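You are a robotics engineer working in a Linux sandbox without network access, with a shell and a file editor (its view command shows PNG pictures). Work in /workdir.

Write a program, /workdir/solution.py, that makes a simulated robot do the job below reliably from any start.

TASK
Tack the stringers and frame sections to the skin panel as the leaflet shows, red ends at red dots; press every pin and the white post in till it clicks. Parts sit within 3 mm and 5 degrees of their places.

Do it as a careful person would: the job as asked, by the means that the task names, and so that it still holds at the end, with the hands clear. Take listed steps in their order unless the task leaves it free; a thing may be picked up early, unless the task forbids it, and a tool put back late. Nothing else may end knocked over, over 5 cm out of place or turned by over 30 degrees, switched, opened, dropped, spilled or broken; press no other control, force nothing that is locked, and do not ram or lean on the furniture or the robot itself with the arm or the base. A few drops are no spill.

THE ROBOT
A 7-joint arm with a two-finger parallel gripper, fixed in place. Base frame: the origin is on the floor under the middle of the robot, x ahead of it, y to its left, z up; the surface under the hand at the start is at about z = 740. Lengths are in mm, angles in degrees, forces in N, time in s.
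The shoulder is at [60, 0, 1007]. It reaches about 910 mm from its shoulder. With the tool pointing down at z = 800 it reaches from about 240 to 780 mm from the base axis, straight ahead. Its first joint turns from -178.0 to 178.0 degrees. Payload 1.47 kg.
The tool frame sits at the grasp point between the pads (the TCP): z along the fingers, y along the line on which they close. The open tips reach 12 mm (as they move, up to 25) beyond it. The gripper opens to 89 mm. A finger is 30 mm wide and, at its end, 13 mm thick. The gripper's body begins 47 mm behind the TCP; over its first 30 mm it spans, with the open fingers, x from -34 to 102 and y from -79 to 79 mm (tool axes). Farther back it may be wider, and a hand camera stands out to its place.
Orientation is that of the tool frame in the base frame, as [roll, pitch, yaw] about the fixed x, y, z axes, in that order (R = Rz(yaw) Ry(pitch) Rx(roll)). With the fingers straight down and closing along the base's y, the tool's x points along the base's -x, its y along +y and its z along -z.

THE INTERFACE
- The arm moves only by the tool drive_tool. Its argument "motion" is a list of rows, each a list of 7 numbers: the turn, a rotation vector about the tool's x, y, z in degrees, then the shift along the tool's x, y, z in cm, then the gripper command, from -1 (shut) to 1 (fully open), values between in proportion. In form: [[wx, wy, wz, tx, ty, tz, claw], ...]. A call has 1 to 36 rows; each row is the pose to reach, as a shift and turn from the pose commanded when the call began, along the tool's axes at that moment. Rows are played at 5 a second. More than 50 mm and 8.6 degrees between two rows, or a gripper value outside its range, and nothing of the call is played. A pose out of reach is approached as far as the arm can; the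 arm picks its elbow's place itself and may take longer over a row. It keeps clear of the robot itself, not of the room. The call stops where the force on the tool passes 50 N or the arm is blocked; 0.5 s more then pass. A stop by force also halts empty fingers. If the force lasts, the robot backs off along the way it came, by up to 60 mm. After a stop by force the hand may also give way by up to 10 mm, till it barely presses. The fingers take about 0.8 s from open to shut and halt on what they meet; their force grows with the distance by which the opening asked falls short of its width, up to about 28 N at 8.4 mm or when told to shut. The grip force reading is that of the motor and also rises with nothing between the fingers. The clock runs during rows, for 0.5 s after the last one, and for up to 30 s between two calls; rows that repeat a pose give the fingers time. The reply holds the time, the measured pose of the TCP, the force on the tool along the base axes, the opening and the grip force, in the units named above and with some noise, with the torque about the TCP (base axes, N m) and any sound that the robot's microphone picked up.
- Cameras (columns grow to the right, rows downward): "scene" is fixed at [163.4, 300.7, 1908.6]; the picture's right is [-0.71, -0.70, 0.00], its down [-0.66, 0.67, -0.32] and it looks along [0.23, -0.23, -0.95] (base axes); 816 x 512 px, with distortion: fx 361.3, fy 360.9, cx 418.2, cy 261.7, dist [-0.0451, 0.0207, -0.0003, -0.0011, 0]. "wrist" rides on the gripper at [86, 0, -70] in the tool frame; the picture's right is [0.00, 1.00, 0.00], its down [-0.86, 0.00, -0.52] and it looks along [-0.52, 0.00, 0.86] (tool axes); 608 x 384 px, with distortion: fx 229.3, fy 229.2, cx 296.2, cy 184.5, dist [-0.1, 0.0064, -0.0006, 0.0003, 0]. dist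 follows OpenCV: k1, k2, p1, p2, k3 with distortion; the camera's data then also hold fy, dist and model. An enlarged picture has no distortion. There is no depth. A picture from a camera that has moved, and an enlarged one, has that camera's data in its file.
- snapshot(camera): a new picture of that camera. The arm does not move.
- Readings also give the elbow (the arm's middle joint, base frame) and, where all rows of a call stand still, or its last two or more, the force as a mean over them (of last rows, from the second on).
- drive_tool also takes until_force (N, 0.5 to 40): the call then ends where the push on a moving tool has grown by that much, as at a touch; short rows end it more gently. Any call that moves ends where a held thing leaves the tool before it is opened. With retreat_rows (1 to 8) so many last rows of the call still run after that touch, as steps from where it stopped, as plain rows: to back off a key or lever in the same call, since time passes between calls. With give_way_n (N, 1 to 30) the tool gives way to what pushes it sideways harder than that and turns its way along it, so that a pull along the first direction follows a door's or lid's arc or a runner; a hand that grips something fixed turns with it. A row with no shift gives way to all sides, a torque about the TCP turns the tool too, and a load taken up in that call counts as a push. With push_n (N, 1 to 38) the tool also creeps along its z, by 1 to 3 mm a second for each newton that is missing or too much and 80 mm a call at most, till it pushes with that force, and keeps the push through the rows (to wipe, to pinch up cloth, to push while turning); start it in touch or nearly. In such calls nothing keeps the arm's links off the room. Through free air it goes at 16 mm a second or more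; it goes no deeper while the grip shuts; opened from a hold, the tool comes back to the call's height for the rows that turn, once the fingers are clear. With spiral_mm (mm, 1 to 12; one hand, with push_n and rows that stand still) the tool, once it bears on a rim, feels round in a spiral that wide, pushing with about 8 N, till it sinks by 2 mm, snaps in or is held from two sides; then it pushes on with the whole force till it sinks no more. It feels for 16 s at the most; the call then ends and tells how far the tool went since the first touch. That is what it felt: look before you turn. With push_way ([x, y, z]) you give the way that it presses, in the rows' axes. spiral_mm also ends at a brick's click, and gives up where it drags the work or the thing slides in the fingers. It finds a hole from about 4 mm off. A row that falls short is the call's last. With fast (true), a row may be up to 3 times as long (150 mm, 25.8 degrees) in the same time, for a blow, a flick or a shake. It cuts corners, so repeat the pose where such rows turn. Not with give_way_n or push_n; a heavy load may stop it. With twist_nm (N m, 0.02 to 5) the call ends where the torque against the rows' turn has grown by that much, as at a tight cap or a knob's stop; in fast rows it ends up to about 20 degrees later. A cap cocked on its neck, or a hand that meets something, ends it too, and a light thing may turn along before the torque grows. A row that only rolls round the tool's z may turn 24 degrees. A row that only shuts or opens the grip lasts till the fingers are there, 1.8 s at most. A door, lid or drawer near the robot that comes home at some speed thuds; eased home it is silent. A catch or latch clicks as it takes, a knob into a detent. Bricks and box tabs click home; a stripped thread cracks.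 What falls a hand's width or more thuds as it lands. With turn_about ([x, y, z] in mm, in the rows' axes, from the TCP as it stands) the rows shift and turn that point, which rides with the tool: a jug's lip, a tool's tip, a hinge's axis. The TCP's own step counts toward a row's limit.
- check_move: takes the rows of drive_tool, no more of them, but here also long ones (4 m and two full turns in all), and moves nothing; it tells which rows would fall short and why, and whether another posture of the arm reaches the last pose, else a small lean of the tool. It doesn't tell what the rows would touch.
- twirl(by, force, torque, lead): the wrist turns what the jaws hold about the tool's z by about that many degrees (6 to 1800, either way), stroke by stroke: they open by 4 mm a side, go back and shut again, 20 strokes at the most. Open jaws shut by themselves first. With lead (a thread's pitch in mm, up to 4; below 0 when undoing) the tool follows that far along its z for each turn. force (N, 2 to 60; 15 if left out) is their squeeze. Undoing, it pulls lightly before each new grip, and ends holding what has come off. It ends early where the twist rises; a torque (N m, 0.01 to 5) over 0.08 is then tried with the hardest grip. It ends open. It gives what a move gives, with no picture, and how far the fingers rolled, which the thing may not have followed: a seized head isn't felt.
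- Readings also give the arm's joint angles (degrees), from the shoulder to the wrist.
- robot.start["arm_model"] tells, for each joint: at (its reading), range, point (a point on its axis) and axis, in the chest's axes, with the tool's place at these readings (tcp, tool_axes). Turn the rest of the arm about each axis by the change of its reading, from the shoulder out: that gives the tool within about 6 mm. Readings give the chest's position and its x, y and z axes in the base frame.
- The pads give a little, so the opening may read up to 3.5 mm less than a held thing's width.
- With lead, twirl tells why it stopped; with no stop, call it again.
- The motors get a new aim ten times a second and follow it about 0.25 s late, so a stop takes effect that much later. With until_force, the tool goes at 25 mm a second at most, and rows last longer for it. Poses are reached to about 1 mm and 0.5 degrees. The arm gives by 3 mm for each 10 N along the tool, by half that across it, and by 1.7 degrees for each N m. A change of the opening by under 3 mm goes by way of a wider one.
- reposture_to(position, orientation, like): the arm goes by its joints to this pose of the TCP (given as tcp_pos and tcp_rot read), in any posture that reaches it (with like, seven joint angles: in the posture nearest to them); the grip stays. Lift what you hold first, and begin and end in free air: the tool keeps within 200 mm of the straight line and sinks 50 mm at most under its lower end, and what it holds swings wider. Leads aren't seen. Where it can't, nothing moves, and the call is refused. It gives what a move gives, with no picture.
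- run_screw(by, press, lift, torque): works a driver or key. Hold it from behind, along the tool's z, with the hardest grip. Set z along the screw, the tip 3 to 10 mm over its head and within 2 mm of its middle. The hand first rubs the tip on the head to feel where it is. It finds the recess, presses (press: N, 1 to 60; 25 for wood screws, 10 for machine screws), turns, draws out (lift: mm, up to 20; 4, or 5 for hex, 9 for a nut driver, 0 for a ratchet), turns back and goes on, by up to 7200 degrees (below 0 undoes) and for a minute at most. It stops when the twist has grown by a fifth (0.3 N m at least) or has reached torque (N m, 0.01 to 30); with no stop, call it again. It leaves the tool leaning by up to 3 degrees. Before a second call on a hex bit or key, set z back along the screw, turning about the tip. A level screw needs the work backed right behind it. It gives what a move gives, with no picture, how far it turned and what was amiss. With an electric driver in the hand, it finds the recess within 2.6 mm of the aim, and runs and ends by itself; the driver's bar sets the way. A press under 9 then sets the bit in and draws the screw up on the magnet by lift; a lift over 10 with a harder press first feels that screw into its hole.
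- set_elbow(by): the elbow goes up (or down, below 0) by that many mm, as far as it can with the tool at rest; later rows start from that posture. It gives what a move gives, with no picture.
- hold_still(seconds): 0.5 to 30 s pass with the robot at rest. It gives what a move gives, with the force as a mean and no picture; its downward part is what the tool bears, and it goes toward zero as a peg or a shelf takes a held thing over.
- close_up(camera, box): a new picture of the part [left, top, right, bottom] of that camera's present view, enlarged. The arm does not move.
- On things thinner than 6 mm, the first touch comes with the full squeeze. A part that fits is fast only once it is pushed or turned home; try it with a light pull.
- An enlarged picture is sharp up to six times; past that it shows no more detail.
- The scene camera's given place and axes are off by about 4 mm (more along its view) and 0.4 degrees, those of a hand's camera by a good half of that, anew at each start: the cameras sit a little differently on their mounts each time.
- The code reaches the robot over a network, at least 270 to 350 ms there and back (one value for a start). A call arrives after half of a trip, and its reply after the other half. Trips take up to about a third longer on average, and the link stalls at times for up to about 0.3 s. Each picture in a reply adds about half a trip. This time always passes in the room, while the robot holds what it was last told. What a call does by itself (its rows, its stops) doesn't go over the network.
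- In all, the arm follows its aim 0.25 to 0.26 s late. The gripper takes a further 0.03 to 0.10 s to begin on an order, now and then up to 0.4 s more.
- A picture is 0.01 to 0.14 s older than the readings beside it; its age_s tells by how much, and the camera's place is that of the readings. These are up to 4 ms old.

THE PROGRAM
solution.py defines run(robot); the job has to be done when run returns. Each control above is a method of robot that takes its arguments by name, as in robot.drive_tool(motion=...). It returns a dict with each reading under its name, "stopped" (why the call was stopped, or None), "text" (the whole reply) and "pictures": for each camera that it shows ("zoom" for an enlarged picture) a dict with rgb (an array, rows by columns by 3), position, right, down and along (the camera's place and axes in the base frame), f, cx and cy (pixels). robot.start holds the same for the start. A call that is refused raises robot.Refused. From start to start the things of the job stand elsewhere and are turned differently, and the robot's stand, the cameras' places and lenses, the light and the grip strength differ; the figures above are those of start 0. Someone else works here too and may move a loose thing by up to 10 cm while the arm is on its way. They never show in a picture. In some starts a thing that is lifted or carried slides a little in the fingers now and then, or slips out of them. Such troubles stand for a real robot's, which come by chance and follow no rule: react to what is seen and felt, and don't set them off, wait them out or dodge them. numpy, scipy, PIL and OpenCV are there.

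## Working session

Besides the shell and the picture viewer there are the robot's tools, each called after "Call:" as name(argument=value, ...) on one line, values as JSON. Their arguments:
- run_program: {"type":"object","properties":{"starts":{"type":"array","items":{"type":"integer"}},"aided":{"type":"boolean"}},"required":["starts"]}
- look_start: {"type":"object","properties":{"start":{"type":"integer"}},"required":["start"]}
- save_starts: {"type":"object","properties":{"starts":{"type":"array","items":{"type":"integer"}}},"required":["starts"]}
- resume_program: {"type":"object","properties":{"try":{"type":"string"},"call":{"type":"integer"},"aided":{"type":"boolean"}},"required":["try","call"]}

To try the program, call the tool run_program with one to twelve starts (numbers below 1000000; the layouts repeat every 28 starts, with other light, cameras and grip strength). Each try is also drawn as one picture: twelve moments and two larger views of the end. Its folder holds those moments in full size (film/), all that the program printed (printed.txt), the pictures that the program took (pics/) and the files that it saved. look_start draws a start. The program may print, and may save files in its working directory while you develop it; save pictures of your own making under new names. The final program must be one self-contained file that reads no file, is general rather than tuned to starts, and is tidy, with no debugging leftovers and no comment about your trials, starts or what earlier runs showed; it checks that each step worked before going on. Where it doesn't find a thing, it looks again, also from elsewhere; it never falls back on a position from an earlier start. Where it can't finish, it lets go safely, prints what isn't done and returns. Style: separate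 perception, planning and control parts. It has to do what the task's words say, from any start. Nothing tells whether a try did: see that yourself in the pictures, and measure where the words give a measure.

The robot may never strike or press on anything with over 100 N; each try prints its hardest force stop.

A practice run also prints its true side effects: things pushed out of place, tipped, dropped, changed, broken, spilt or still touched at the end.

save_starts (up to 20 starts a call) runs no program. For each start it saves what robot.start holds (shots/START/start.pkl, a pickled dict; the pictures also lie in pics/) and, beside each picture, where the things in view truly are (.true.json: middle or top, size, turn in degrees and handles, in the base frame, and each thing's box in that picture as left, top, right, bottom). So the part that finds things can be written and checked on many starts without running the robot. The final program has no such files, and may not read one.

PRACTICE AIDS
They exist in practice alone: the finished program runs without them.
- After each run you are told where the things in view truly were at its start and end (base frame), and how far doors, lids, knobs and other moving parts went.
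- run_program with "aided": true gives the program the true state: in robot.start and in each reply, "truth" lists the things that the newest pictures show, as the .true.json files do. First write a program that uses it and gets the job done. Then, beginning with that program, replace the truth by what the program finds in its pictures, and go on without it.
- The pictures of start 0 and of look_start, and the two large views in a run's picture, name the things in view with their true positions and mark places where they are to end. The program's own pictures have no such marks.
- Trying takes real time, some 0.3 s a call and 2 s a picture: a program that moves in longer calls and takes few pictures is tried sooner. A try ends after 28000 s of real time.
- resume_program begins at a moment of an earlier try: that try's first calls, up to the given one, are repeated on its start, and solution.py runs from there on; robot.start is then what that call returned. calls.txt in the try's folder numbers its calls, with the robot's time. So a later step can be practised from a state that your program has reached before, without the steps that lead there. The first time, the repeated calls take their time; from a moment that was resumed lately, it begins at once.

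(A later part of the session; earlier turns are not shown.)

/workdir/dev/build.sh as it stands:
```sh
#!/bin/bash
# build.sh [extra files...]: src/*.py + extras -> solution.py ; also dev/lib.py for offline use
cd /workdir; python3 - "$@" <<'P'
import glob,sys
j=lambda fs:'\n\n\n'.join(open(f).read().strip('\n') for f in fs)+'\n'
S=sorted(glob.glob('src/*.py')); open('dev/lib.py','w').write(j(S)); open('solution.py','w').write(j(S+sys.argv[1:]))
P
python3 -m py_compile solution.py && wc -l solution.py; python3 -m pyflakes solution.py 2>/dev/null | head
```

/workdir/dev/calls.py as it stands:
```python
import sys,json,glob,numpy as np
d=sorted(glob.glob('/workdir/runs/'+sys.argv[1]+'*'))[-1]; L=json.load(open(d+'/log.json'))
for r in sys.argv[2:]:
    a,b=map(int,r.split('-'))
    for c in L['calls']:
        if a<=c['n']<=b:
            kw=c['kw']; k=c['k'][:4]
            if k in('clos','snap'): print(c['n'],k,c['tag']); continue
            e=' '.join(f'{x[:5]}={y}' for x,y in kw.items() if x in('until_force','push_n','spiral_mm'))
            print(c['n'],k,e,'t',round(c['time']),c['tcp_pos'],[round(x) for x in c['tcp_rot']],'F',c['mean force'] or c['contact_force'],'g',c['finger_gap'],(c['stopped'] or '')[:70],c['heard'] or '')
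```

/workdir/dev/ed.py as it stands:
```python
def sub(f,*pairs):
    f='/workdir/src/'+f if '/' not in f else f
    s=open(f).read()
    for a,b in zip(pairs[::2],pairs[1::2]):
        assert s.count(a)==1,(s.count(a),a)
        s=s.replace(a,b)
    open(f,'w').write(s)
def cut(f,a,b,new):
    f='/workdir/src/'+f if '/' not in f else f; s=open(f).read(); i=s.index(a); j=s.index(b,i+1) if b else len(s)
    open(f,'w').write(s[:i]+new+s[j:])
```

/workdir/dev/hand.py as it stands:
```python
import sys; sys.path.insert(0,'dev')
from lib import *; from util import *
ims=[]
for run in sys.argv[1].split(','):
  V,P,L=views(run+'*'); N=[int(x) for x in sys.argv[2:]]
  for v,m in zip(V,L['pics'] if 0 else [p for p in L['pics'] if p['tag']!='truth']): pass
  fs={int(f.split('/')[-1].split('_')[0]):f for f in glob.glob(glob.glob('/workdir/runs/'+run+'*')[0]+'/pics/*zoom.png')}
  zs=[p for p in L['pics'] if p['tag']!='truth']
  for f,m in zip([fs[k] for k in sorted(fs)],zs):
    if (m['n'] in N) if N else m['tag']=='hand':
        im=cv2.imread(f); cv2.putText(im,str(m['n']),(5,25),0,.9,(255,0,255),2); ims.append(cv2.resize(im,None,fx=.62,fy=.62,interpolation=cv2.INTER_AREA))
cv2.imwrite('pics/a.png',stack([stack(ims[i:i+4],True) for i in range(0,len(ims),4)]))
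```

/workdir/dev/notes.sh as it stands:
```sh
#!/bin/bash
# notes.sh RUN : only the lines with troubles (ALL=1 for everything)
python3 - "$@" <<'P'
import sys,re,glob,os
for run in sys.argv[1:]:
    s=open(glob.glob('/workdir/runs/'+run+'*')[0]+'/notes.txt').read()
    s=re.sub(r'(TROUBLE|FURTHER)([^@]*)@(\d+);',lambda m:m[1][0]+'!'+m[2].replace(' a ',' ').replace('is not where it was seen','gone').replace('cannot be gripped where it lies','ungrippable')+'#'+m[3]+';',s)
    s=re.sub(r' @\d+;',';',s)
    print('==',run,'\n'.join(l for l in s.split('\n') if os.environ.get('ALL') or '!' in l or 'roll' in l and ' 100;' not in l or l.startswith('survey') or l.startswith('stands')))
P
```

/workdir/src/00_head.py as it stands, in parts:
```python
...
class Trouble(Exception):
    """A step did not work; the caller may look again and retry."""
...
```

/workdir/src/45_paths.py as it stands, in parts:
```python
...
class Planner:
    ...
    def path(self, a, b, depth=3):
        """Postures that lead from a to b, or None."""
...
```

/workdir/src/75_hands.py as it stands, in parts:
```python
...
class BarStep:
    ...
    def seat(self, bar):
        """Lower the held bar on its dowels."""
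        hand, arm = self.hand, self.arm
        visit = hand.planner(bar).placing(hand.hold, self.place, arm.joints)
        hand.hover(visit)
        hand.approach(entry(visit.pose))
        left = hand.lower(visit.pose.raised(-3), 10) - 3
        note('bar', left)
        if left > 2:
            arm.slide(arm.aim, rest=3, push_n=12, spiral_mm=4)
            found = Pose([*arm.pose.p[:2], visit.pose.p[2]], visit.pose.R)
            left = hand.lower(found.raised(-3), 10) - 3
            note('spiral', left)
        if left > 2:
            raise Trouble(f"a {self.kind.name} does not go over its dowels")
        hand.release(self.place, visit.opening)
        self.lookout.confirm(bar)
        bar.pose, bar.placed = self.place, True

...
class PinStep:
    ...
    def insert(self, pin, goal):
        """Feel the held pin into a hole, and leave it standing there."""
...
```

```bash
cd /workdir && python3 - <<'P'
import sys; sys.path.insert(0,'dev')
from ed import *
sub('src/75_hands.py','''        if left > 2:
            raise Trouble(f"a {self.kind.name} does not go over its dowels")''','''        if left > 2.8:
            raise Trouble(f"a {self.kind.name} does not go over its dowels")''')
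P
dev/build.sh dev/x_log.py dev/x_job.py
```

```text
2932 solution.py
```

Call:
run_program(starts=[1,6,8,3,10,11,12,13], aided=true)

```text
start 1: the program ran to its end; ended at 1850 s after 1123 calls; force stops 0; side effects: none; picture: runs/046_start1/film.png
truly, at the start (base frame, mm): stringer middle [486.0, 273.0, 751.0], turned 0.0 degrees; frame section middle [511.0, -203.0, 760.0], turned -90.0 degrees; stringer middle [486.0, 338.0, 751.0], turned 0.0 degrees; frame section middle [511.0, -275.0, 760.0], turned -90.0 degrees; gold tack pin middle [603.0, 447.0, 746.0], turned -161.0 degrees; gold tack pin middle [302.0, 229.0, 746.0], turned -29.0 degrees; gold tack pin middle [451.0, 513.0, 746.0], turned -52.0 degrees; gold tack pin middle [567.0, 515.0, 746.0], turned -81.0 degrees; gold tack pin middle [386.0, 445.0, 746.0], turned 94.0 degrees; gold tack pin middle [746.0, 377.0, 746.0], turned -67.0 degrees; black tack pin middle [567.0, -424.0, 746.0], turned 84.0 degrees; black tack pin middle [725.0, -393.0, 746.0], turned 39.0 degrees; black tack pin middle [365.0, -260.0, 746.0], turned 88.0 degrees; black tack pin middle [435.0, -445.0, 746.0], turned 62.0 degrees; black tack pin middle [729.0, -313.0, 746.0], turned 88.0 degrees; black tack pin middle [648.0, -160.0, 746.0], turned -154.0 degrees
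truly, at the end (base frame, mm): stringer middle [530.0, 33.0, 773.0], turned -90.0 degrees; frame section middle [476.0, 107.0, 782.0], turned -90.0 degrees; stringer middle [431.0, 33.0, 773.0], turned -90.0 degrees; frame section middle [477.0, -23.0, 782.0], turned -90.0 degrees; gold tack pin middle [426.0, 33.0, 775.0], turned 55.0 degrees; gold tack pin middle [426.0, 153.0, 775.0], turned 56.0 degrees; gold tack pin middle [526.0, -87.0, 775.0], turned 123.0 degrees; gold tack pin middle [526.0, 153.0, 775.0], turned 70.0 degrees; gold tack pin middle [426.0, -87.0, 775.0], turned 125.0 degrees; gold tack pin middle [526.0, 33.0, 775.0], turned 71.0 degrees; black tack pin middle [564.0, 98.0, 775.0], turned -109.0 degrees; black tack pin middle [388.0, 98.0, 775.0], turned -163.0 degrees; black tack pin middle [476.0, -32.0, 775.0], turned 155.0 degrees; black tack pin middle [564.0, -32.0, 775.0], turned -135.0 degrees; black tack pin middle [476.0, 98.0, 775.0], turned -146.0 degrees; black tack pin middle [388.0, -32.0, 775.0], turned -175.0 degrees
All parts are set.
troubles 7
wall 1640 cpu 44 refused 0

start 6: the program ran to its end; ended at 1535 s after 905 calls; force stops 0; side effects: none; picture: runs/046_start6/film.png
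truly, at the start (base frame, mm): stringer middle [251.0, 487.0, 751.0], turned 45.0 degrees; frame section middle [605.0, 168.0, 760.0], turned -45.0 degrees; stringer middle [205.0, 533.0, 751.0], turned 45.0 degrees; frame section middle [656.0, 117.0, 760.0], turned -45.0 degrees; gold tack pin middle [46.0, 537.0, 746.0], turned 172.0 degrees; gold tack pin middle [195.0, 772.0, 746.0], turned 180.0 degrees; gold tack pin middle [278.0, 749.0, 746.0], turned -143.0 degrees; gold tack pin middle [156.0, 597.0, 768.0], turned -45.0 degrees; gold tack pin middle [15.0, 620.0, 746.0], turned 58.0 degrees; black tack pin middle [427.0, 86.0, 746.0], turned -140.0 degrees; black tack pin middle [913.0, 161.0, 746.0], turned -108.0 degrees; black tack pin middle [657.0, -106.0, 746.0], turned -156.0 degrees; black tack pin middle [324.0, 146.0, 746.0], turned -101.0 degrees; black tack pin middle [728.0, -68.0, 746.0], turned 80.0 degrees; black tack pin middle [710.0, 299.0, 746.0], turned -88.0 degrees; white cable post middle [444.0, 22.0, 749.0], turned 69.0 degrees
truly, at the end (base frame, mm): stringer middle [451.0, 349.0, 773.0], turned -45.0 degrees; frame section middle [361.0, 363.0, 782.0], turned -45.0 degrees; stringer middle [381.0, 279.0, 773.0], turned -45.0 degrees; frame section middle [453.0, 271.0, 782.0], turned -45.0 degrees; gold tack pin middle [378.0, 275.0, 775.0], turned -138.0 degrees; gold tack pin middle [533.0, 261.0, 775.0], turned 172.0 degrees; gold tack pin middle [293.0, 360.0, 775.0], turned 158.0 degrees; gold tack pin middle [448.0, 346.0, 775.0], turned -69.0 degrees; gold tack pin middle [364.0, 431.0, 775.0], turned 114.0 degrees; gold tack pin middle [463.0, 190.0, 775.0], turned 105.0 degrees; black tack pin middle [397.0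, 202.0, 775.0], turned -160.0 degrees; black tack pin middle [367.0, 357.0, 775.0], turned -115.0 degrees; black tack pin middle [429.0, 419.0, 775.0], turned -106.0 degrees; black tack pin middle [459.0, 265.0, 775.0], turned -170.0 degrees; black tack pin middle [521.0, 327.0, 775.0], turned -85.0 degrees; black tack pin middle [305.0, 294.0, 775.0], turned -116.0 degrees
All parts are set.
troubles 2
wall 1369 cpu 38 refused 2

start 8: the program ran to its end; ended at 2 s after 1 calls; force stops 0; side effects: none; picture: runs/046_start8/film.png
truly, at the start (base frame, mm): stringer middle [486.0, 131.0, 751.0], turned 0.0 degrees; frame section middle [511.0, -344.0, 760.0], turned -90.0 degrees; stringer middle [486.0, 196.0, 751.0], turned 0.0 degrees; frame section middle [511.0, -416.0, 760.0], turned -90.0 degrees; gold tack pin middle [315.0, 289.0, 746.0], turned 140.0 degrees; gold tack pin middle [290.0, 247.0, 746.0], turned 28.0 degrees; gold tack pin middle [401.0, 329.0, 746.0], turned -49.0 degrees; gold tack pin middle [632.0, 274.0, 746.0], turned -64.0 degrees; gold tack pin middle [367.0, 358.0, 746.0], turned -90.0 degrees; gold tack pin middle [332.0, 341.0, 746.0], turned 52.0 degrees; black tack pin middle [682.0, -504.0, 746.0], turned -19.0 degrees; black tack pin middle [733.0, -411.0, 746.0], turned 149.0 degrees; black tack pin middle [306.0, -511.0, 746.0], turned 130.0 degrees; black tack pin middle [379.0, -607.0, 746.0], turned 162.0 degrees; black tack pin middle [345.0, -460.0, 746.0], turned -110.0 degrees; black tack pin middle [487.0, -591.0, 746.0], turned 94.0 degrees
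truly, at the end (base frame, mm): stringer middle [486.0, 131.0, 751.0], turned 0.0 degrees; frame section middle [511.0, -344.0, 760.0], turned -90.0 degrees; stringer middle [486.0, 196.0, 751.0], turned 0.0 degrees; frame section middle [511.0, -416.0, 760.0], turned -90.0 degrees; gold tack pin middle [315.0, 289.0, 746.0], turned 140.0 degrees; gold tack pin middle [290.0, 247.0, 746.0], turned 28.0 degrees; gold tack pin middle [401.0, 329.0, 746.0], turned -49.0 degrees; gold tack pin middle [632.0, 274.0, 746.0], turned -64.0 degrees; gold tack pin middle [367.0, 358.0, 746.0], turned -90.0 degrees; gold tack pin middle [332.0, 341.0, 746.0], turned 52.0 degrees; black tack pin middle [682.0, -504.0, 746.0], turned -19.0 degrees; black tack pin middle [733.0, -411.0, 746.0], turned 149.0 degrees; black tack pin middle [306.0, -511.0, 746.0], turned 130.0 degrees; black tack pin middle [379.0, -607.0, 746.0], turned 162.0 degrees; black tack pin middle [345.0, -460.0, 746.0], turned -110.0 degrees; black tack pin middle [487.0, -591.0, 746.0], turned 94.0 degrees
Stopped: no place to look from
Not done: 2 x stringer, 6 x gold pin, 2 x frame section, 6 x black pin, 1 x white post
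troubles 0
EXC AttributeError("'NoneType' object has no attribute 'p'") 2932
wall 4 cpu 1 refused 0

start 3: the program ran to its end; ended at 1503 s after 937 calls; force stops 0; side effects: none; picture: runs/046_start3/film.png
truly, at the start (base frame, mm): stringer middle [451.0, 308.0, 751.0], turned 0.0 degrees; frame section middle [476.0, -167.0, 760.0], turned -90.0 degrees; stringer middle [451.0, 373.0, 751.0], turned 0.0 degrees; frame section middle [476.0, -239.0, 760.0], turned -90.0 degrees; gold tack pin middle [670.0, 337.0, 746.0], turned -104.0 degrees; gold tack pin middle [329.0, 549.0, 746.0], turned -29.0 degrees; gold tack pin middle [663.0, 432.0, 746.0], turned 17.0 degrees; gold tack pin middle [270.0, 432.0, 746.0], turned -169.0 degrees; gold tack pin middle [503.0, 556.0, 746.0], turned 87.0 degrees; gold tack pin middle [619.0, 456.0, 746.0], turned -41.0 degrees; black tack pin middle [295.0, -137.0, 746.0], turned 163.0 degrees; black tack pin middle [383.0, -412.0, 746.0], turned 149.0 degrees; black tack pin middle [262.0, -218.0, 746.0], turned -68.0 degrees; black tack pin middle [305.0, -281.0, 746.0], turned 148.0 degrees; black tack pin middle [317.0, -389.0, 746.0], turned 85.0 degrees; black tack pin middle [677.0, -320.0, 746.0], turned -39.0 degrees
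truly, at the end (base frame, mm): stringer middle [495.0, 68.0, 773.0], turned -90.0 degrees; frame section middle [441.0, 142.0, 782.0], turned -90.0 degrees; stringer middle [395.0, 69.0, 773.0], turned -90.0 degrees; frame section middle [441.0, 12.0, 782.0], turned -90.0 degrees; gold tack pin middle [391.0, 189.0, 775.0], turned 25.0 degrees; gold tack pin middle [491.0, -51.0, 775.0], turned 112.0 degrees; gold tack pin middle [391.0, -52.0, 775.0], turned 175.0 degrees; gold tack pin middle [491.0, 189.0, 775.0], turned 72.0 degrees; gold tack pin middle [391.0, 68.0, 775.0], turned 23.0 degrees; gold tack pin middle [491.0, 68.0, 775.0], turned 62.0 degrees; black tack pin middle [441.0, 4.0, 775.0], turned 95.0 degrees; black tack pin middle [441.0, 134.0, 775.0], turned -178.0 degrees; black tack pin middle [529.0, 3.0, 775.0], turned -135.0 degrees; black tack pin middle [353.0, 3.0, 775.0], turned 139.0 degrees; black tack pin middle [529.0, 133.0, 775.0], turned -149.0 degrees; black tack pin middle [353.0, 134.0, 775.0], turned -144.0 degrees
All parts are set.
troubles 5
wall 1387 cpu 40 refused 1

start 10: the program ran to its end; ended at 1761 s after 1020 calls; force stops 0; side effects: none; picture: runs/046_start10/film.png
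truly, at the start (base frame, mm): stringer middle [251.0, 487.0, 751.0], turned 45.0 degrees; frame section middle [605.0, 168.0, 760.0], turned -45.0 degrees; stringer middle [205.0, 533.0, 751.0], turned 45.0 degrees; frame section middle [656.0, 117.0, 760.0], turned -45.0 degrees; gold tack pin middle [-53.0, 559.0, 746.0], turned -97.0 degrees; gold tack pin middle [316.0, 704.0, 746.0], turned 110.0 degrees; gold tack pin middle [46.0, 615.0, 746.0], turned -43.0 degrees; gold tack pin middle [54.0, 450.0, 746.0], turned -37.0 degrees; gold tack pin middle [306.0, 764.0, 746.0], turned -129.0 degrees; gold tack pin middle [174.0, 773.0, 746.0], turned 59.0 degrees; black tack pin middle [670.0, -106.0, 746.0], turned -105.0 degrees; black tack pin middle [474.0, 36.0, 746.0], turned 115.0 degrees; black tack pin middle [742.0, 248.0, 746.0], turned -99.0 degrees; black tack pin middle [469.0, -11.0, 746.0], turned 17.0 degrees; black tack pin middle [810.0, 299.0, 746.0], turned -145.0 degrees; black tack pin middle [654.0, 298.0, 746.0], turned -147.0 degrees
truly, at the end (base frame, mm): stringer middle [452.0, 349.0, 773.0], turned -45.0 degrees; frame section middle [453.0, 270.0, 782.0], turned -45.0 degrees; stringer middle [381.0, 278.0, 773.0], turned -45.0 degrees; frame section middle [361.0, 363.0, 782.0], turned -45.0 degrees; gold tack pin middle [293.0, 360.0, 775.0], turned 122.0 degrees; gold tack pin middle [533.0, 261.0, 775.0], turned -160.0 degrees; gold tack pin middle [364.0, 431.0, 775.0], turned 114.0 degrees; gold tack pin middle [448.0, 346.0, 775.0], turned 142.0 degrees; gold tack pin middle [378.0, 275.0, 775.0], turned -146.0 degrees; gold tack pin middle [463.0, 190.0, 775.0], turned 111.0 degrees; black tack pin middle [521.0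, 327.0, 775.0], turned -106.0 degrees; black tack pin middle [459.0, 265.0, 775.0], turned -108.0 degrees; black tack pin middle [305.0, 294.0, 775.0], turned -117.0 degrees; black tack pin middle [367.0, 356.0, 775.0], turned -113.0 degrees; black tack pin middle [397.0, 202.0, 775.0], turned -100.0 degrees; black tack pin middle [429.0, 418.0, 775.0], turned -98.0 degrees
All parts are set.
troubles 5
wall 1562 cpu 43 refused 0

start 11: the program ran to its end; ended at 1764 s after 1096 calls; force stops 0; side effects: none; picture: runs/046_start11/film.png
truly, at the start (base frame, mm): stringer middle [486.0, 273.0, 751.0], turned 0.0 degrees; frame section middle [511.0, -203.0, 760.0], turned -90.0 degrees; stringer middle [486.0, 338.0, 751.0], turned 0.0 degrees; frame section middle [511.0, -275.0, 760.0], turned -90.0 degrees; gold tack pin middle [285.0, 278.0, 746.0], turned 137.0 degrees; gold tack pin middle [314.0, 437.0, 746.0], turned -68.0 degrees; gold tack pin middle [302.0, 207.0, 746.0], turned 1.0 degrees; gold tack pin middle [428.0, 491.0, 746.0], turned 132.0 degrees; gold tack pin middle [328.0, 388.0, 746.0], turned 64.0 degrees; gold tack pin middle [726.0, 384.0, 746.0], turned 92.0 degrees; black tack pin middle [368.0, -452.0, 746.0], turned -7.0 degrees; black tack pin middle [700.0, -211.0, 746.0], turned 152.0 degrees; black tack pin middle [325.0, -299.0, 746.0], turned 58.0 degrees; black tack pin middle [333.0, -402.0, 746.0], turned 88.0 degrees; black tack pin middle [733.0, -253.0, 746.0], turned -90.0 degrees; black tack pin middle [541.0, -440.0, 746.0], turned 110.0 degrees
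truly, at the end (base frame, mm): stringer middle [531.0, 33.0, 773.0], turned -90.0 degrees; frame section middle [477.0, 107.0, 782.0], turned -90.0 degrees; stringer middle [430.0, 33.0, 773.0], turned -90.0 degrees; frame section middle [477.0, -23.0, 782.0], turned -90.0 degrees; gold tack pin middle [526.0, 33.0, 775.0], turned 68.0 degrees; gold tack pin middle [526.0, 153.0, 775.0], turned 68.0 degrees; gold tack pin middle [426.0, 153.0, 775.0], turned 115.0 degrees; gold tack pin middle [526.0, -87.0, 775.0], turned 104.0 degrees; gold tack pin middle [426.0, -87.0, 775.0], turned 126.0 degrees; gold tack pin middle [426.0, 33.0, 775.0], turned -7.0 degrees; black tack pin middle [476.0, -32.0, 775.0], turned 65.0 degrees; black tack pin middle [844.0, -159.0, 746.0], turned 41.0 degrees; black tack pin middle [388.0, 98.0, 775.0], turned -178.0 degrees; black tack pin middle [476.0, 98.0, 775.0], turned -145.0 degrees; black tack pin middle [564.0, 98.0, 775.0], turned -153.0 degrees; black tack pin middle [564.0, -32.0, 775.0], turned 161.0 degrees
Stopped: a black pin could not be set
Not done: 1 x black pin, 1 x white post
troubles 12
wall 1628 cpu 52 refused 0

start 12: the program ran to its end; ended at 1625 s after 1051 calls; force stops 0; side effects: none; picture: runs/046_start12/film.png
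truly, at the start (base frame, mm): stringer middle [551.0, 310.0, 751.0], turned 0.0 degrees; frame section middle [547.0, -167.0, 760.0], turned -90.0 degrees; stringer middle [522.0, 373.0, 751.0], turned 0.0 degrees; frame section middle [547.0, -239.0, 760.0], turned -90.0 degrees; gold tack pin middle [721.0, 527.0, 746.0], turned 179.0 degrees; gold tack pin middle [390.0, 550.0, 746.0], turned -108.0 degrees; gold tack pin middle [369.0, 473.0, 746.0], turned -51.0 degrees; gold tack pin middle [331.0, 171.0, 746.0], turned 138.0 degrees; gold tack pin middle [790.0, 432.0, 746.0], turned -58.0 degrees; gold tack pin middle [676.0, 471.0, 746.0], turned -15.0 degrees; black tack pin middle [456.0, -288.0, 746.0], turned -85.0 degrees; black tack pin middle [753.0, -207.0, 746.0], turned -92.0 degrees; black tack pin middle [323.0, 14.0, 746.0], turned -135.0 degrees; black tack pin middle [376.0, -129.0, 746.0], turned -8.0 degrees; black tack pin middle [655.0, -385.0, 746.0], turned 166.0 degrees; black tack pin middle [386.0, -399.0, 746.0], turned 84.0 degrees
truly, at the end (base frame, mm): stringer middle [566.0, 68.0, 773.0], turned -90.0 degrees; frame section middle [512.0, 142.0, 782.0], turned -90.0 degrees; stringer middle [466.0, 68.0, 773.0], turned -90.0 degrees; frame section middle [511.0, 12.0, 782.0], turned -90.0 degrees; gold tack pin middle [462.0, -51.0, 775.0], turned -171.0 degrees; gold tack pin middle [562.0, 189.0, 775.0], turned 69.0 degrees; gold tack pin middle [462.0, 69.0, 775.0], turned 54.0 degrees; gold tack pin middle [462.0, 189.0, 775.0], turned 68.0 degrees; gold tack pin middle [562.0, -51.0, 775.0], turned 119.0 degrees; gold tack pin middle [562.0, 68.0, 775.0], turned 70.0 degrees; black tack pin middle [512.0, 4.0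, 775.0], turned -155.0 degrees; black tack pin middle [424.0, 134.0, 775.0], turned -160.0 degrees; black tack pin middle [599.0, 3.0, 775.0], turned -136.0 degrees; black tack pin middle [511.0, 133.0, 775.0], turned -159.0 degrees; black tack pin middle [502.0, 269.0, 746.0], turned 124.0 degrees; black tack pin middle [599.0, 133.0, 775.0], turned -148.0 degrees
Stopped: a black pin could not be set
Not done: 1 x black pin, 1 x white post
troubles 11
wall 1469 cpu 59 refused 0

start 13: the program ran to its end; ended at 2 s after 1 calls; force stops 0; side effects: none; picture: runs/046_start13/film.png
truly, at the start (base frame, mm): stringer middle [451.0, 308.0, 751.0], turned 0.0 degrees; frame section middle [476.0, -167.0, 760.0], turned -90.0 degrees; stringer middle [451.0, 373.0, 751.0], turned 0.0 degrees; frame section middle [476.0, -239.0, 760.0], turned -90.0 degrees; gold tack pin middle [359.0, 512.0, 746.0], turned 114.0 degrees; gold tack pin middle [251.0, 425.0, 746.0], turned 63.0 degrees; gold tack pin middle [283.0, 490.0, 746.0], turned 12.0 degrees; gold tack pin middle [734.0, 398.0, 746.0], turned -61.0 degrees; gold tack pin middle [662.0, 416.0, 746.0], turned -100.0 degrees; gold tack pin middle [542.0, 545.0, 746.0], turned -85.0 degrees; black tack pin middle [320.0, -420.0, 746.0], turned 149.0 degrees; black tack pin middle [641.0, -411.0, 746.0], turned 25.0 degrees; black tack pin middle [698.0, -290.0, 746.0], turned 145.0 degrees; black tack pin middle [394.0, -386.0, 746.0], turned 135.0 degrees; black tack pin middle [459.0, -394.0, 746.0], turned 50.0 degrees; black tack pin middle [641.0, -346.0, 746.0], turned -113.0 degrees
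truly, at the end (base frame, mm): stringer middle [451.0, 308.0, 751.0], turned 0.0 degrees; frame section middle [476.0, -167.0, 760.0], turned -90.0 degrees; stringer middle [451.0, 373.0, 751.0], turned 0.0 degrees; frame section middle [476.0, -239.0, 760.0], turned -90.0 degrees; gold tack pin middle [359.0, 512.0, 746.0], turned 114.0 degrees; gold tack pin middle [251.0, 425.0, 746.0], turned 63.0 degrees; gold tack pin middle [283.0, 490.0, 746.0], turned 12.0 degrees; gold tack pin middle [734.0, 398.0, 746.0], turned -61.0 degrees; gold tack pin middle [662.0, 416.0, 746.0], turned -100.0 degrees; gold tack pin middle [542.0, 545.0, 746.0], turned -85.0 degrees; black tack pin middle [320.0, -420.0, 746.0], turned 149.0 degrees; black tack pin middle [641.0, -411.0, 746.0], turned 25.0 degrees; black tack pin middle [698.0, -290.0, 746.0], turned 145.0 degrees; black tack pin middle [394.0, -386.0, 746.0], turned 135.0 degrees; black tack pin middle [459.0, -394.0, 746.0], turned 50.0 degrees; black tack pin middle [641.0, -346.0, 746.0], turned -113.0 degrees
Stopped: no place to look from
Not done: 2 x stringer, 6 x gold pin, 2 x frame section, 6 x black pin, 1 x white post
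troubles 0
EXC AttributeError("'NoneType' object has no attribute 'p'") 2932
wall 3 cpu 1 refused 0
```

```bash
cd /workdir; dev/notes.sh 046_start11 046_start12 046_start3 046_start10 046_start6 046_start1/ | cut -c1-420; cat src/40_kinematics.py
```

```text
== 046_start11 survey s2 g6 f2 b6 w1; 
gold  248 351 -16 81 S 0.2 0.2 26; grip 0.0; T! gold pin was not gripped #267; 
black -142 -436 -16 76 D 0.0 0.4 26; grip 14.4; m 0.6 -5.4 36 51; T! black pin has moved in the fingers #553; 
black 224 -243 -16 81 S 0.0 0.1 26; grip 14.3; T! move was stopped: the held thing left the tool; the commanded pose is now the measured one #710; F! black pin has left the fingers #712; 
black 1 -285 -16 76 D 0.3 1.0 26; grip 14.0; m 0.6 -5.5 33 66; T! black pin has moved in the fingers #769; 
black -107 -486 -16 78 S 0.0 0.2 26; grip 14.4; T! move was stopped: the held thing left the tool; the commanded pose is now the measured one #841; F! black pin has left the fingers #843; 
black -130 -519 -16 75 D 0.0 0.5 26; grip 13.5; m 0.0 -0.3 45 64; in 5.9 3.5 0.3; m -0.1 -1.3 40 24; press -0.3 snap; T! black pin gone #894; T! black pin gone #906; 
survey s0 g0 f0 b1 w1; T! black pin gone #947; 
survey s0 g0 f0 b2 w1; T! black pin gone #989; T! black pin gone #1001; 
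survey s0 g0 f0 b0 w1; 
survey s0 g0 f0 b1 w1; T! black pin gone #1076; T! black pin gone #1089;
== 046_start12 survey s2 g6 f2 b6 w1; 
black -20 -280 -16 77 D 0.3 1.3 26; grip 14.2; T! move was stopped: the held thing left the tool; the commanded pose is now the measured one #463; F! black pin has left the fingers #464; 
black 144 -453 -16 72 D 0.0 0.7 26; grip 14.3; m 1.9 -8.5 15 50; T! black pin has moved in the fingers #534; F! black pin has left the fingers #539; 
black -10 200 -16 68 S 2.2 1.1 19; T! black pin gone #703; 
black -10 200 -16 69 S 2.2 1.1 19; T! black pin gone #721; 
black -10 200 -16 66 S 2.2 1.1 19; T! black pin gone #818; 
black -10 200 -16 68 S 0.9 1.7 19; T! black pin gone #838; 
survey s0 g0 f0 b1 w1; 
black -10 200 -16 67 S 2.2 1.1 19; T! black pin gone #887; 
survey s0 g0 f0 b3 w1; T! black pin gone #928; 
black -10 200 -16 66 S 0.9 1.8 19; T! black pin gone #946; 
survey s0 g0 f0 b1 w1; 
black -10 200 -16 62 S 2.2 1.1 19; T! black pin gone #994; 
survey s0 g0 f0 b1 w1; 
black -10 200 -16 67 S 2.2 1.1 19; T! black pin gone #1043;
== 046_start3 survey s2 g6 f2 b6 w1; 
gold  229 268 -16 89 D 0.2 0.7 26; grip 14.5; T! move was stopped: the held thing left the tool; the commanded pose is now the measured one #168; F! gold pin has left the fingers #170; 
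gold  222 363 -16 86 S 0.4 0.4 26; T! gold pin was not gripped #381; 
frame 35 -317 -22 roll 0.0 pitch 0.0 100; grip 9.1; bar 5.1; spiral 3.3; T! frame section does not go over its dowels #507; 
black -136 -349 -16 80 D 0.0 1.0 26; T! black pin was not gripped #689; 
black -146 -205 -16 75 S 0.9 0.9 26; grip 11.9; T! black pin has left the fingers #757; 
== 046_start10 survey s2 g6 f2 b6 w1; 
gold  -155 352 -16 84 D 0.0 1.6 26; grip 14.7; T! gold pin has left the fingers #167; 
frame 35 -245 -22 roll 0.0 pitch 0.0 100; grip 9.8; bar 5.4; spiral 3.1; T! frame section does not go over its dowels #506; 
frame 7 263 -22 roll 0.0 pitch 0.0 100; grip 9.1; T! move was stopped: the held thing left the tool; the commanded pose is now the measured one #539; F! frame section has left the fingers #540; 
frame 2 152 0 roll 0.0 pitch 0.0 100; grip 9.6; bar 5.0; spiral 3.7; T! frame section does not go over its dowels #569; T! frame section gone #594; 
== 046_start6 survey s2 g6 f2 b6 w1; 
gold  22 385 6 73 D 0.2 1.2 26; grip 14.0; T! move was stopped: the held thing left the tool; the commanded pose is now the measured one #124; F! gold pin has left the fingers #125; 
gold  -99 420 -16 86 S 0.9 0.9 26; grip 14.5; T! no free way to the next place #368; 
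# ======================================================================================
# Planning: the arm and its hand
# ======================================================================================

FINGER_HALF_WIDTH = 15.0
WIDEST_GAP = 88.0


def finger_reach(gap):
    """How far the fingertips stand beyond the TCP; they move on an arc."""
    return 25.2 - 55 + np.sqrt(55 ** 2 - (gap / 2 - 9.5) ** 2)


@functools.lru_cache(maxsize=64)
def finger_points(gap):
    """Points on both fingers in the tool frame."""
    wide, face, tip = (-FINGER_HALF_WIDTH, FINGER_HALF_WIDTH), gap / 2, finger_reach(gap)
    one = np.vstack([shell(wide, (face, face + 13), (tip - 18, tip), 3.4),
                     shell(wide, (face, face + 14), (tip - 42, tip - 23), 7),
                     shell((-14, 14), (face, face + 32), (tip - 72, tip - 50), 12)])
    return np.vstack([one, one * [1, -1, 1]])


HAND_POINTS = np.vstack([
    shell((-28, 30), (-53, 53), (-160, -48), 18),
    shell((-7, 7), (-88, 88), (-97, -50), 16),
    shell((-58, -32), (-20, 20), (-124, -86), 13),
    Pose([94, 0, -85], rot_y(-31 * DEG))(shell((-13, 13), (-14, 14), (-13, 13), 9)),
    np.linspace([38, 0, -128], [82, 0, -98], 5)])


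class Kinematics:
    """The arm as a z-y-z-y-z-y-z chain, with its link offsets taken from the robot's model."""

    def __init__(self, start):
        model = start["arm_model"]
        chest = Pose(start["chest position"], np.array(start["chest axes"]).T)
        self.low, self.high = np.radians(model["range"]).T
        upright, joints = Pose(), []
        for point, axis, angle in zip(model["point"], model["axis"], np.radians(model["at"])):
            joints.append(upright(point))
            undo = turn(-angle * unit(axis))
            upright = upright @ Pose(point - undo @ point, undo)
        tool = upright @ Pose(model["tcp"], np.array(model["tool_axes"]).T)
        in_plane = np.array([1.0, 0.0, 1.0])
        self.shoulder = chest(joints[0])
        self.upper = (joints[3] - joints[0]) * in_plane
        self.fore = (joints[5] - joints[3]) * in_plane
        self.hand = (tool.p - joints[5]) * in_plane
        self.mount = tool.R.round()
        self.refused = []

    def links(self, q):
        """Elbow, wrist, wrist axis, TCP and tool axes for an array of postures."""
        upper = rot_z(q[:, 0]) @ rot_y(q[:, 1]) @ rot_z(q[:, 2])
        fore = upper @ rot_y(q[:, 3])
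        hand = fore @ rot_z(q[:, 4]) @ rot_y(q[:, 5])
        elbow = self.shoulder + upper @ self.upper
        wrist = elbow + fore @ self.fore
        tool = hand @ rot_z(q[:, 6]) @ self.mount
        return elbow, wrist, hand[:, :, 1], wrist + hand @ self.hand, tool

    def tool(self, q):
        *_, p, R = self.links(q[None])
        return Pose(p[0], R[0])

    def postures(self, pose):
        """Joint angles that reach a pose: a closed-form solution for each last-joint angle."""
        q7 = np.arange(-171, 172, 1.5) * DEG
        hand = pose.R @ self.mount.T @ rot_z(-q7)
        span = pose.p - hand @ self.hand - self.shoulder
        a, b = np.linalg.norm(self.upper), np.linalg.norm(self.fore)
        bend = ((span ** 2).sum(1) - a * a - b * b) / (2 * a * b)
        q7, hand, span, bend = (x[abs(bend) < 1] for x in (q7, hand, span, bend))
        q4 = np.arctan2(*self.upper[::2]) - np.arctan2(*self.fore[::2]) + np.arccos(bend)
        folded = self.upper + rot_y(q4) @ self.fore
        splay = q4 - np.arctan2(folded[:, 0], folded[:, 2])
        line = unit(span)
        side = np.cross(line, hand[:, :, 1])
        swivel = (-np.cos(splay) * (line * hand[:, :, 1]).sum(1)
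                  / (np.sin(splay) * np.linalg.norm(side, axis=1) + 1e-12))
        q7, hand, q4, splay, line, side, swivel = (
            x[abs(swivel) <= 1] for x in (q7, hand, q4, splay, line, unit(side), swivel))
        found = []
        for sign in (1, -1):
            hinge = (swivel[:, None] * side
                     + sign * np.sqrt(1 - swivel ** 2)[:, None] * np.cross(line, side))
            along = np.cos(splay)[:, None] * line + np.sin(splay)[:, None] * np.cross(hinge, line)
            fore = np.stack([np.cross(hinge, along), hinge, along], -1)
            upper, wrist = fore @ rot_y(-q4), fore.transpose(0, 2, 1) @ hand
            q1 = np.arctan2(upper[:, 1, 2], upper[:, 0, 2])
            q2 = np.arccos(np.clip(upper[:, 2, 2], -1, 1))
            q3 = np.arctan2(upper[:, 2, 1], -upper[:, 2, 0])
            q5 = np.arctan2(-wrist[:, 0, 1], wrist[:, 1, 1])
            q6 = np.arctan2(-wrist[:, 2, 0], wrist[:, 2, 2])
            found += [np.c_[q1, q2, q3, q4, q5, q6, q7],
                      np.c_[wrap(q1 + np.pi), -q2, wrap(q3 + np.pi), q4, q5, q6, q7]]
        q = np.vstack(found)
        return q[((q > self.low + 4 * DEG) & (q < self.high - 4 * DEG)).all(1)]

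    def strain(self, q):
        """How awkward each posture is: elbow swung out, joints near their ends, arm taut."""
        def over(value, limit):
            return np.maximum(0, value - limit * DEG)
        size = abs(q)
        return (0.5 * size[:, 2] + 2 * over(size[:, 2], 50) + 0.15 * size[:, 4]
                + 1.5 * over(size[:, 4], 110) + 4 * over(size[:, 6], 150)
                + 2 * over(size[:, 0], 100) + 2 * over(-q[:, 1], 25) + 2 * over(q[:, 1], 90)
                + 2.5 * over(-q[:, 3], -50) + 4 * over(q[:, 3], 155)
                + 1.5 * over(-q[:, 5], -20) + 3 * over(q[:, 5], 125))

    def spheres(self, q):
        """Middles (postures x spheres x 3) and radii of spheres that cover the links."""
        elbow, wrist, axis, tcp, R = self.links(q)
        middles = ([(self.shoulder + elbow) / 2]
                   + [elbow + (wrist - elbow) * t for t in (0, 0.25, 0.5, 0.75)]
                   + [wrist + axis * s for s in (-45, 45)]
                   + [tcp - R[:, :, 2] * s for s in (250, 215, 180)])
        return np.stack(middles, 1), np.array([75, 75, 75, 75, 75, 56, 56, 50, 48, 48.0])

    def folded_on_itself(self, q):
        """Whether the hand comes near the arm's own links, or the elbow near its stand's mast.

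        Postures much like one that the robot has refused count as well.
        """
        elbow, wrist, _, tcp, R = self.links(q)
        marks = np.array([(0, 0, 10), (0, 45, -70), (0, -45, -70), (75, 0, -90), (0, 0, -160)])
        hand = tcp[:, None] + marks @ R.transpose(0, 2, 1)
        foot = np.broadcast_to(self.shoulder - 270 * UP, elbow.shape)
        top = np.broadcast_to(self.shoulder, elbow.shape)
        near = np.hypot(elbow[:, 0] + 100, abs(elbow[:, 1]) - 260) < 170
        for posture in self.refused:
            near |= abs(q - posture)[:, :6].max(1) < 8 * DEG
        for a, b, room in ((foot, top, 125), (top, elbow, 125),
                           (elbow, elbow + 0.8 * (wrist - elbow), 105)):
            line, offset = (b - a)[:, None], hand - a[:, None]
            t = np.clip((offset * line).sum(2) / (line * line).sum(2), 0, 1)
            near |= np.linalg.norm(offset - t[..., None] * line, axis=2).min(1) < room
        return near | (q[:, 3] > 168 * DEG)


class Obstacles:
    """A set of solids above the bench top, for distance queries."""

    def __init__(self, solids, floor):
        self.floor = floor
        self.middle = np.array([s.pose.p for s in solids])
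        self.axes = np.array([s.pose.R for s in solids])
        self.half = np.array([s.half for s in solids])
        self.round = np.array([s.round for s in solids])

    def _distances(self, points, which):
        d = abs((points[None] - self.middle[which, None]) @ self.axes[which])
        rods = self.round[which]
        d[rods, :, 1] = np.hypot(d[rods, :, 1], d[rods, :, 2])
        d[rods, :, 2] = -1e3
        d -= self.half[which, None]
        return np.linalg.norm(np.maximum(d, 0), axis=2) + np.minimum(d.max(2), 0)

    def distance(self, points, beyond=30.0, floor=True):
        """Distance of each point from the nearest solid, capped at `beyond`."""
        flat = points.reshape(-1, 3)
        middle = (flat.min(0) + flat.max(0)) / 2
        size = np.linalg.norm(flat - middle, axis=1).max()
        every = np.arange(len(self.half))
        near = every[self._distances(middle[None], every)[:, 0] < size + beyond]
        d = np.minimum(flat[:, 2] - self.floor if floor else np.full(len(flat), beyond), beyond)
        if len(near):
            d = np.minimum(d, self._distances(flat, near).min(0))
        return d.reshape(points.shape[:-1])

Traceback (most recent call last):
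  File "<stdin>", line 3, in <module>
FileNotFoundError: [Errno 2] No such file or directory: '/workdir/runs/046_start1/film/notes.txt'
```

```bash
cd /workdir && sed -i "s|glob.glob('/workdir/runs/'+run+'\*')\[0\]|sorted(glob.glob('/workdir/runs/'+run+'*'))[0]|" dev/notes.sh && sed -i "s|sorted(glob.glob('/workdir/runs/'+sys.argv\[1\]+'\*'))\[-1\]|sorted(glob.glob('/workdir/runs/'+sys.argv[1]+'*'))[0]|" dev/calls.py && dev/notes.sh 046_start1 | cut -c1-420; python3 dev/calls.py 046_start3 488-510 | cut -c1-170; python3 dev/calls.py 046_start10 490-507 552-570| cut -c1-170; ls shots | tr '\n' ' '; cat dev/util.py dev/show.py; grep -n "glob" dev/hand.py
```

```text
== 046_start1 survey s2 g6 f2 b6 w1; 
gold  -25 479 -16 84 D 0.0 2.8 26; grip 14.4; m 0.1 -5.5 42 85; T! gold pin has moved in the fingers #208; 
gold  -22 258 -16 85 D 0.3 1.2 26; grip 14.2; m 0.5 -5.6 39 82; T! gold pin has moved in the fingers #374; 
gold  -41 281 -16 83 D 0.3 1.0 26; grip 14.1; T! move was stopped: the held thing left the tool; the commanded pose is now the measured one #469; F! gold pin has left the fingers #471; 
black 171 -193 -16 76 S 0.0 0.1 26; grip 14.4; T! black pin has left the fingers #589; 
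black -110 -294 -16 76 D 0.0 0.7 26; grip 14.1; m 0.3 -3.4 41 47; in 15.2 3.5 -0.7; m 0.3 -5.5 38 43; T! black pin has moved in the fingers #891; 
white -157 -344 -13 80 S 0.0 0.3 30; grip 0.1; T! white post was not gripped #1027; 
white -91 -282 -12 78 D 0.3 0.6 30; grip 17.6; m 1.7 0.0 67 67; in 3.9 3.5 -1.4; m 4.8 0.0 43 43; T! white post has moved in the fingers #1066; 
488 hold  t 776 [507.5, -192.9, 919.8] [-180, -15, -120] F [0.17, 0.01, 0.23] g 21.6  
489 clos 
490 driv  t 778 [508.5, -192.2, 919.8] [-180, -15, -120] F [-0.06, -0.09, -0.11] g 30.9  
491 repo  t 782 [475.1, -224.5, 828.8] [180, 0, 0] F [-0.4, -0.5, -0.6] g 30.9  
492 hold  t 783 [475.4, -224.3, 829.1] [180, 0, 0] F [-0.03, 0.02, 0.07] g 30.9  
493 hold  t 784 [475.4, -224.4, 829.0] [180, 0, 0] F [0.03, 0.26, 0.16] g 30.9  
494 clos 
495 driv until=10 t 787 [475.2, -225.8, 792.2] [180, 0, 0] F [0.4, 0.6, 0.9] g 30.9  
496 driv  t 788 [475.3, -225.7, 792.4] [180, 0, 0] F [0.29, -0.09, -0.15] g 30.9  
497 driv until=4 t 790 [474.4, -223.6, 773.6] [180, 0, 0] F [0.1, 0.0, -0.3] g 30.9  
498 driv  t 792 [474.4, -223.6, 774.6] [180, 0, 0] F [0.46, 0.25, 0.96] g 9.1  
499 driv  t 793 [475.7, -225.1, 831.0] [180, 0, 0] F [-0.2, 0.2, -2.1] g 9.8  
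500 repo  t 795 [458.4, -98.8, 886.3] [180, 0, 0] F [-0.4, 0.3, -0.9] g 9.8  
501 repo  t 797 [441.1, 26.9, 851.9] [180, 0, 0] F [-0.6, 0.5, -1.6] g 9.8  
502 hold  t 798 [441.1, 26.9, 851.8] [180, 0, 0] F [0.24, 0.03, -1.29] g 9.8  
503 driv until=10 t 801 [440.3, 26.8, 813.4] [180, 0, 0] F [0.1, -0.6, -0.2] g 9.8  
504 driv until=10 t 803 [440.6, 26.7, 801.6] [180, 0, 0] F [0.7, 0.3, 0.5] g 9.8 stopped in row 7: the force on the tool changed by as much as was aske 
505 driv until=10 t 804 [440.7, 27.0, 801.7] [180, 0, 0] F [-0.6, -0.6, 0.1] g 9.8 stopped in row 3: the force on the tool changed by as much as was aske 
506 driv push_=12 spira=4 t 821 [440.8, 26.9, 800.4] [178, 0, 0] F [-0.1, 0.88, 7.13] g 9.8  
507 driv until=10 t 823 [441.0, 27.0, 799.9] [178, 0, 0] F [-0.3, 0.3, 2.1] g 9.8 stopped in row 3: the force on the tool changed by as much as was aske 
508 snap truth
509 driv  t 825 [441.3, 28.3, 850.4] [178, 0, 0] F [-0.7, 0.6, -1.7] g 9.8  
510 repo  t 827 [442.8, 192.1, 885.9] [180, 0, 0] F [0.5, -0.2, -1.4] g 9.8  
490 hold  t 831 [593.6, 178.3, 830.4] [-180, 0, 45] F [-0.07, 0.27, 0.04] g 30.1  
491 clos 
492 driv until=10 t 834 [592.6, 179.1, 791.6] [-180, 0, 45] F [0.0, -0.4, -0.4] g 30.1  
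493 driv  t 835 [592.7, 179.2, 791.9] [-180, 0, 45] F [-0.21, -0.07, 0.05] g 30.1  
494 driv until=4 t 837 [592.8, 178.3, 774.0] [-180, 0, 45] F [-0.4, -0.7, 0.2] g 30.1  
495 driv  t 839 [593.3, 178.2, 775.8] [180, 0, 45] F [0.15, 0.17, 1.81] g 9.8  
496 driv  t 840 [594.5, 177.8, 830.3] [180, 0, 45] F [0.0, -0.7, -0.8] g 9.8  
497 repo  t 843 [473.3, 275.1, 886.0] [180, 0, 45] F [0.2, -0.4, -1.7] g 9.8  
498 repo  t 844 [350.1, 373.1, 851.4] [180, 0, 45] F [-0.1, -0.4, -1.6] g 9.8  
499 hold  t 846 [351.0, 372.6, 851.2] [180, 0, 45] F [0.17, 0.13, -1.22] g 9.8  
500 driv until=10 t 849 [349.3, 372.5, 814.3] [180, 0, 45] F [-0.3, -0.2, -1.0] g 9.8  
501 driv  t 850 [349.3, 372.4, 814.2] [180, 0, 45] F [0.19, 0.04, -1.0] g 9.8  
502 driv until=10 t 852 [349.9, 372.2, 807.0] [180, 0, 45] F [-0.3, 0.3, -1.5] g 9.8 stopped in row 5: the force on the tool changed by as much as was aske 
503 driv until=10 t 854 [349.7, 372.2, 801.9] [180, 0, 45] F [-0.1, -2.3, -0.5] g 9.8 stopped in row 4: the force on the tool changed by as much as was aske 
504 driv until=10 t 855 [349.9, 372.1, 802.1] [-180, 0, 45] F [-0.4, -3.5, 0.7] g 9.8 stopped in row 3: the force on the tool changed by as much as was aske 
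505 driv push_=12 spira=4 t 872 [349.2, 371.9, 799.4] [178, 0, 45] F [-0.52, -0.06, 6.94] g 9.8  
506 driv until=10 t 874 [349.5, 371.8, 799.8] [179, 0, 45] F [0.2, -0.2, 0.3] g 9.8 stopped in row 2: the force on the tool changed by as much as was aske 
507 snap truth
552 driv  t 942 [242.9, 438.8, 941.8] [-180, -14, -17] F [-0.1, 0.03, 0.02] g 30.0  
553 repo  t 945 [289.9, 436.4, 850.8] [-180, 0, 43] F [0.4, -0.3, -0.3] g 30.0  
554 hold  t 946 [289.9, 436.4, 851.0] [-180, 0, 43] F [-0.04, -0.08, -0.21] g 30.0  
555 hold  t 948 [289.8, 436.4, 851.0] [-180, 0, 43] F [-0.02, -0.1, 0.05] g 30.0  
556 clos 
557 driv until=10 t 951 [289.7, 435.9, 812.2] [-180, 0, 43] F [-0.4, 0.5, 0.1] g 30.0  
558 driv  t 952 [289.7, 435.7, 812.1] [-180, 0, 43] F [-0.01, -0.3, -0.25] g 30.0  
559 driv until=4 t 954 [290.6, 437.1, 796.6] [-180, 0, 43] F [1.0, -0.4, 0.3] g 30.0  
560 driv  t 956 [290.5, 436.7, 797.6] [180, 0, 43] F [0.36, -0.26, 0.84] g 9.6  
561 driv  t 957 [289.3, 436.5, 851.8] [-180, 0, 43] F [-0.2, -0.2, -0.5] g 9.6  
562 repo  t 959 [349.5, 373.5, 851.3] [-180, 0, 45] F [1.0, -0.1, -1.1] g 9.6  
563 hold  t 960 [349.7, 373.0, 851.3] [-180, 0, 45] F [-0.06, -0.01, -1.12] g 9.6  
564 driv until=10 t 963 [351.0, 373.1, 813.8] [-180, 0, 45] F [-0.2, 0.4, -1.3] g 9.6  
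565 driv  t 965 [350.9, 372.9, 814.1] [-180, 0, 45] F [0.3, 0.14, -1.09] g 9.6  
566 driv until=10 t 967 [350.4, 373.1, 802.0] [180, 0, 45] F [0.0, -2.3, -0.2] g 9.6 stopped in row 7: the force on the tool changed by as much as was aske 
567 driv until=10 t 969 [350.1, 373.0, 801.7] [180, 0, 45] F [1.4, -1.0, -1.9] g 9.6 stopped in row 3: the force on the tool changed by as much as was aske 
568 driv push_=12 spira=4 t 986 [349.8, 373.0, 800.2] [178, 0, 45] F [-0.17, 1.01, 7.02] g 9.6  
569 driv until=10 t 988 [350.2, 373.5, 800.4] [179, 0, 45] F [-0.8, -0.1, 0.1] g 9.6 stopped in row 3: the force on the tool changed by as much as was aske 
570 snap truth
0 1 10 11 12 13 2 28 3 34 35 4 5 56 6 7 8 9 import json,cv2,numpy as np,glob,pickle
def load(f):
    p=json.load(open(f[:-4]+'.json'))
    for k in ('position','right','down','along'): p[k]=np.array(p[k],float)
    p['rgb']=cv2.imread(f)[:,:,::-1].copy(); return p
def pics(run):
    d=sorted(glob.glob('/workdir/runs/'+run+'*'))[-1]
    return {f.split('/')[-1][:-4]:load(f) for f in sorted(glob.glob(d+'/pics/*.png'))}
from scipy.spatial.transform import Rotation as Rot
def cam(p,x=None):
    R=np.array([p['right'],p['down'],p['along']]).T; U,_,V=np.linalg.svd(R); R=U@V
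    if x is None: return p['position'],R
    return p['position']+R@x[:3],R@Rot.from_rotvec(x[3:6]).as_matrix()
def proj(p,X,x=None):
    c,R=cam(p,x); w=(np.asarray(X,float)-c)@R; a=w[...,0]/w[...,2]; b=w[...,1]/w[...,2]
    k=p.get('dist',[0,0]); r2=a*a+b*b; d=1+k[0]*r2+k[1]*r2*r2
    return np.stack([p['cx']-.25+p['f']*a*d,p['cy']-.25+p['f']*b*d],-1)
def plane(p,o,ea,eb,ra,rb,s,x=None,grid=10):
    A,B=np.meshgrid(np.arange(ra[0],ra[1],1/s),np.arange(rb[0],rb[1],1/s))
    X=np.array(o)+A[...,None]*np.array(ea)+B[...,None]*np.array(eb); uv=proj(p,X,x).astype(np.float32)
    im=cv2.remap(p['rgb'],uv[...,0],uv[...,1],cv2.INTER_CUBIC)[:,:,::-1].copy()
    if grid:
        for a in range(int(np.ceil(ra[0]/grid))*grid,int(ra[1]),grid):
            u=int(round((a-ra[0])*s)); im[::4,min(u,im.shape[1]-1)]=(255,0,0); cv2.putText(im,str(a),(u+1,10),0,.33,(255,0,255),1)
        for b in range(int(np.ceil(rb[0]/grid))*grid,int(rb[1]),grid):
            v=int(round((b-rb[0])*s)); im[min(v,im.shape[0]-1),::4]=(255,0,0); cv2.putText(im,str(b),(1,v-1),0,.33,(255,0,255),1)
    return im
def stack(ims,h=False):
    if h: H=max(i.shape[0] for i in ims); return np.hstack([cv2.copyMakeBorder(i,0,H-i.shape[0],0,4,0) for i in ims])
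    W=max(i.shape[1] for i in ims); return np.vstack([cv2.copyMakeBorder(i,0,4,0,W-i.shape[1],0) for i in ims])
def true_panel(s):
    from lib import Pose,rot_z
    T=json.load(open(f'/workdir/shots/{s}/pics/000_scene.true.json'))['things']+json.load(open(f'/workdir/shots/{s}/pics/000_wrist.true.json'))['things']
    fr=[t for t in T if t['name']=='frame section']
    a=np.radians(round((fr[0]['yaw']+90)/45)*45); R=rot_z(a)
    c=max((np.array(t['centre']) for t in fr),key=lambda c:c@R[:,1])
    return Pose(np.r_[(c+R@[-35.3,236,0])[:2],762.4],R)
def views(run):
    """list of (tag, View) of a logged run, panel, log"""
    from lib import Pose,View
    d=(glob.glob('/workdir/runs/'+run) or sorted(glob.glob('/workdir/runs/'+run+'*')))[-1]; L=json.load(open(d+'/log.json'))
    C=Pose(*L['corr']) if 'corr' in L else None; out=[]
    fs=sorted(glob.glob(d+'/pics/*zoom.png'),key=lambda f:int(f.split('/')[-1].split('_')[0]))
    for f,m in zip(fs,[p for p in L['pics'] if p['tag']!='truth']):
        T=Pose(m['pos'],Rot.from_euler('xyz',m['rot'],degrees=True).as_matrix()); v=View(dict(load(f),position=T(L.get('mount',[85.66,0,-70.25]))),C,T,m['gap']); v.tag=m['tag']; v.file=f; v.n=m['n']; v.meta=m; out.append(v)
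    return out,(Pose(*L['panel']) if 'panel' in L else None),L
def true_pin(t):
    from lib import pose_along,heading,DEG,GOLD,BLACK,POST,UP
    k=GOLD if 'gold' in t['name'] else BLACK if 'black' in t['name'] else POST
    tl=t['tilt']*DEG
    return k,pose_along(np.array(t['centre'])+[0,0,.2],heading(np.float64((t['yaw']+90)*DEG))*np.sin(tl)-UP*np.cos(tl))
import sys; sys.path.insert(0,'dev')
from lib import *; from util import *
# show.py RUN COLS SCALE n...  : pictures with the call numbers nearest (<=) to n, things drawn
KINDS={k.name:k for k in ORDER}
def things(v): return [Thing(KINDS[t[0]],Pose(t[1],t[2]),t[4] if len(t)>4 else 1,t[3]) for t in v.meta.get('things',[])]
def drawn(v,T):
    im=v.rgb.astype(np.uint8)[...,::-1].copy()
    for t in T:
        for s in t.solids:
            c=s.corners()
            if (v.camera.local(c)[:,2]>20).all(): cv2.polylines(im,[np.round(cv2.convexHull(v.project(c).astype(np.float32))*8).astype(np.int32)],True,(255,0,0) if t.placed else (255,0,255),1,cv2.LINE_AA,3)
    return im
if __name__=='__main__':
    V,P,L=views(sys.argv[1]); cols=int(sys.argv[2]); sc=float(sys.argv[3]); ims=[]
    for a in sys.argv[4:]:
        lo,hi=(list(map(int,a.rstrip('r').split('-')))*2)[:2]
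        for v in [v for v in V if lo<=v.n<=hi] or [[v for v in V if v.n<=hi][-1]]:
            im=drawn(v,[] if a.endswith('r') else things(v)); im=cv2.resize(im,(int(608*sc),int(384*sc)),interpolation=cv2.INTER_AREA); cv2.putText(im,str(v.n),(3,14),0,.5,(0,255,255),1); ims.append(im)
    cv2.imwrite('pics/a.png',stack([stack(ims[i:i+cols],True) for i in range(0,len(ims),cols)]))
7:  fs={int(f.split('/')[-1].split('_')[0]):f for f in glob.glob(glob.glob('/workdir/runs/'+run+'*')[0]+'/pics/*zoom.png')}
```

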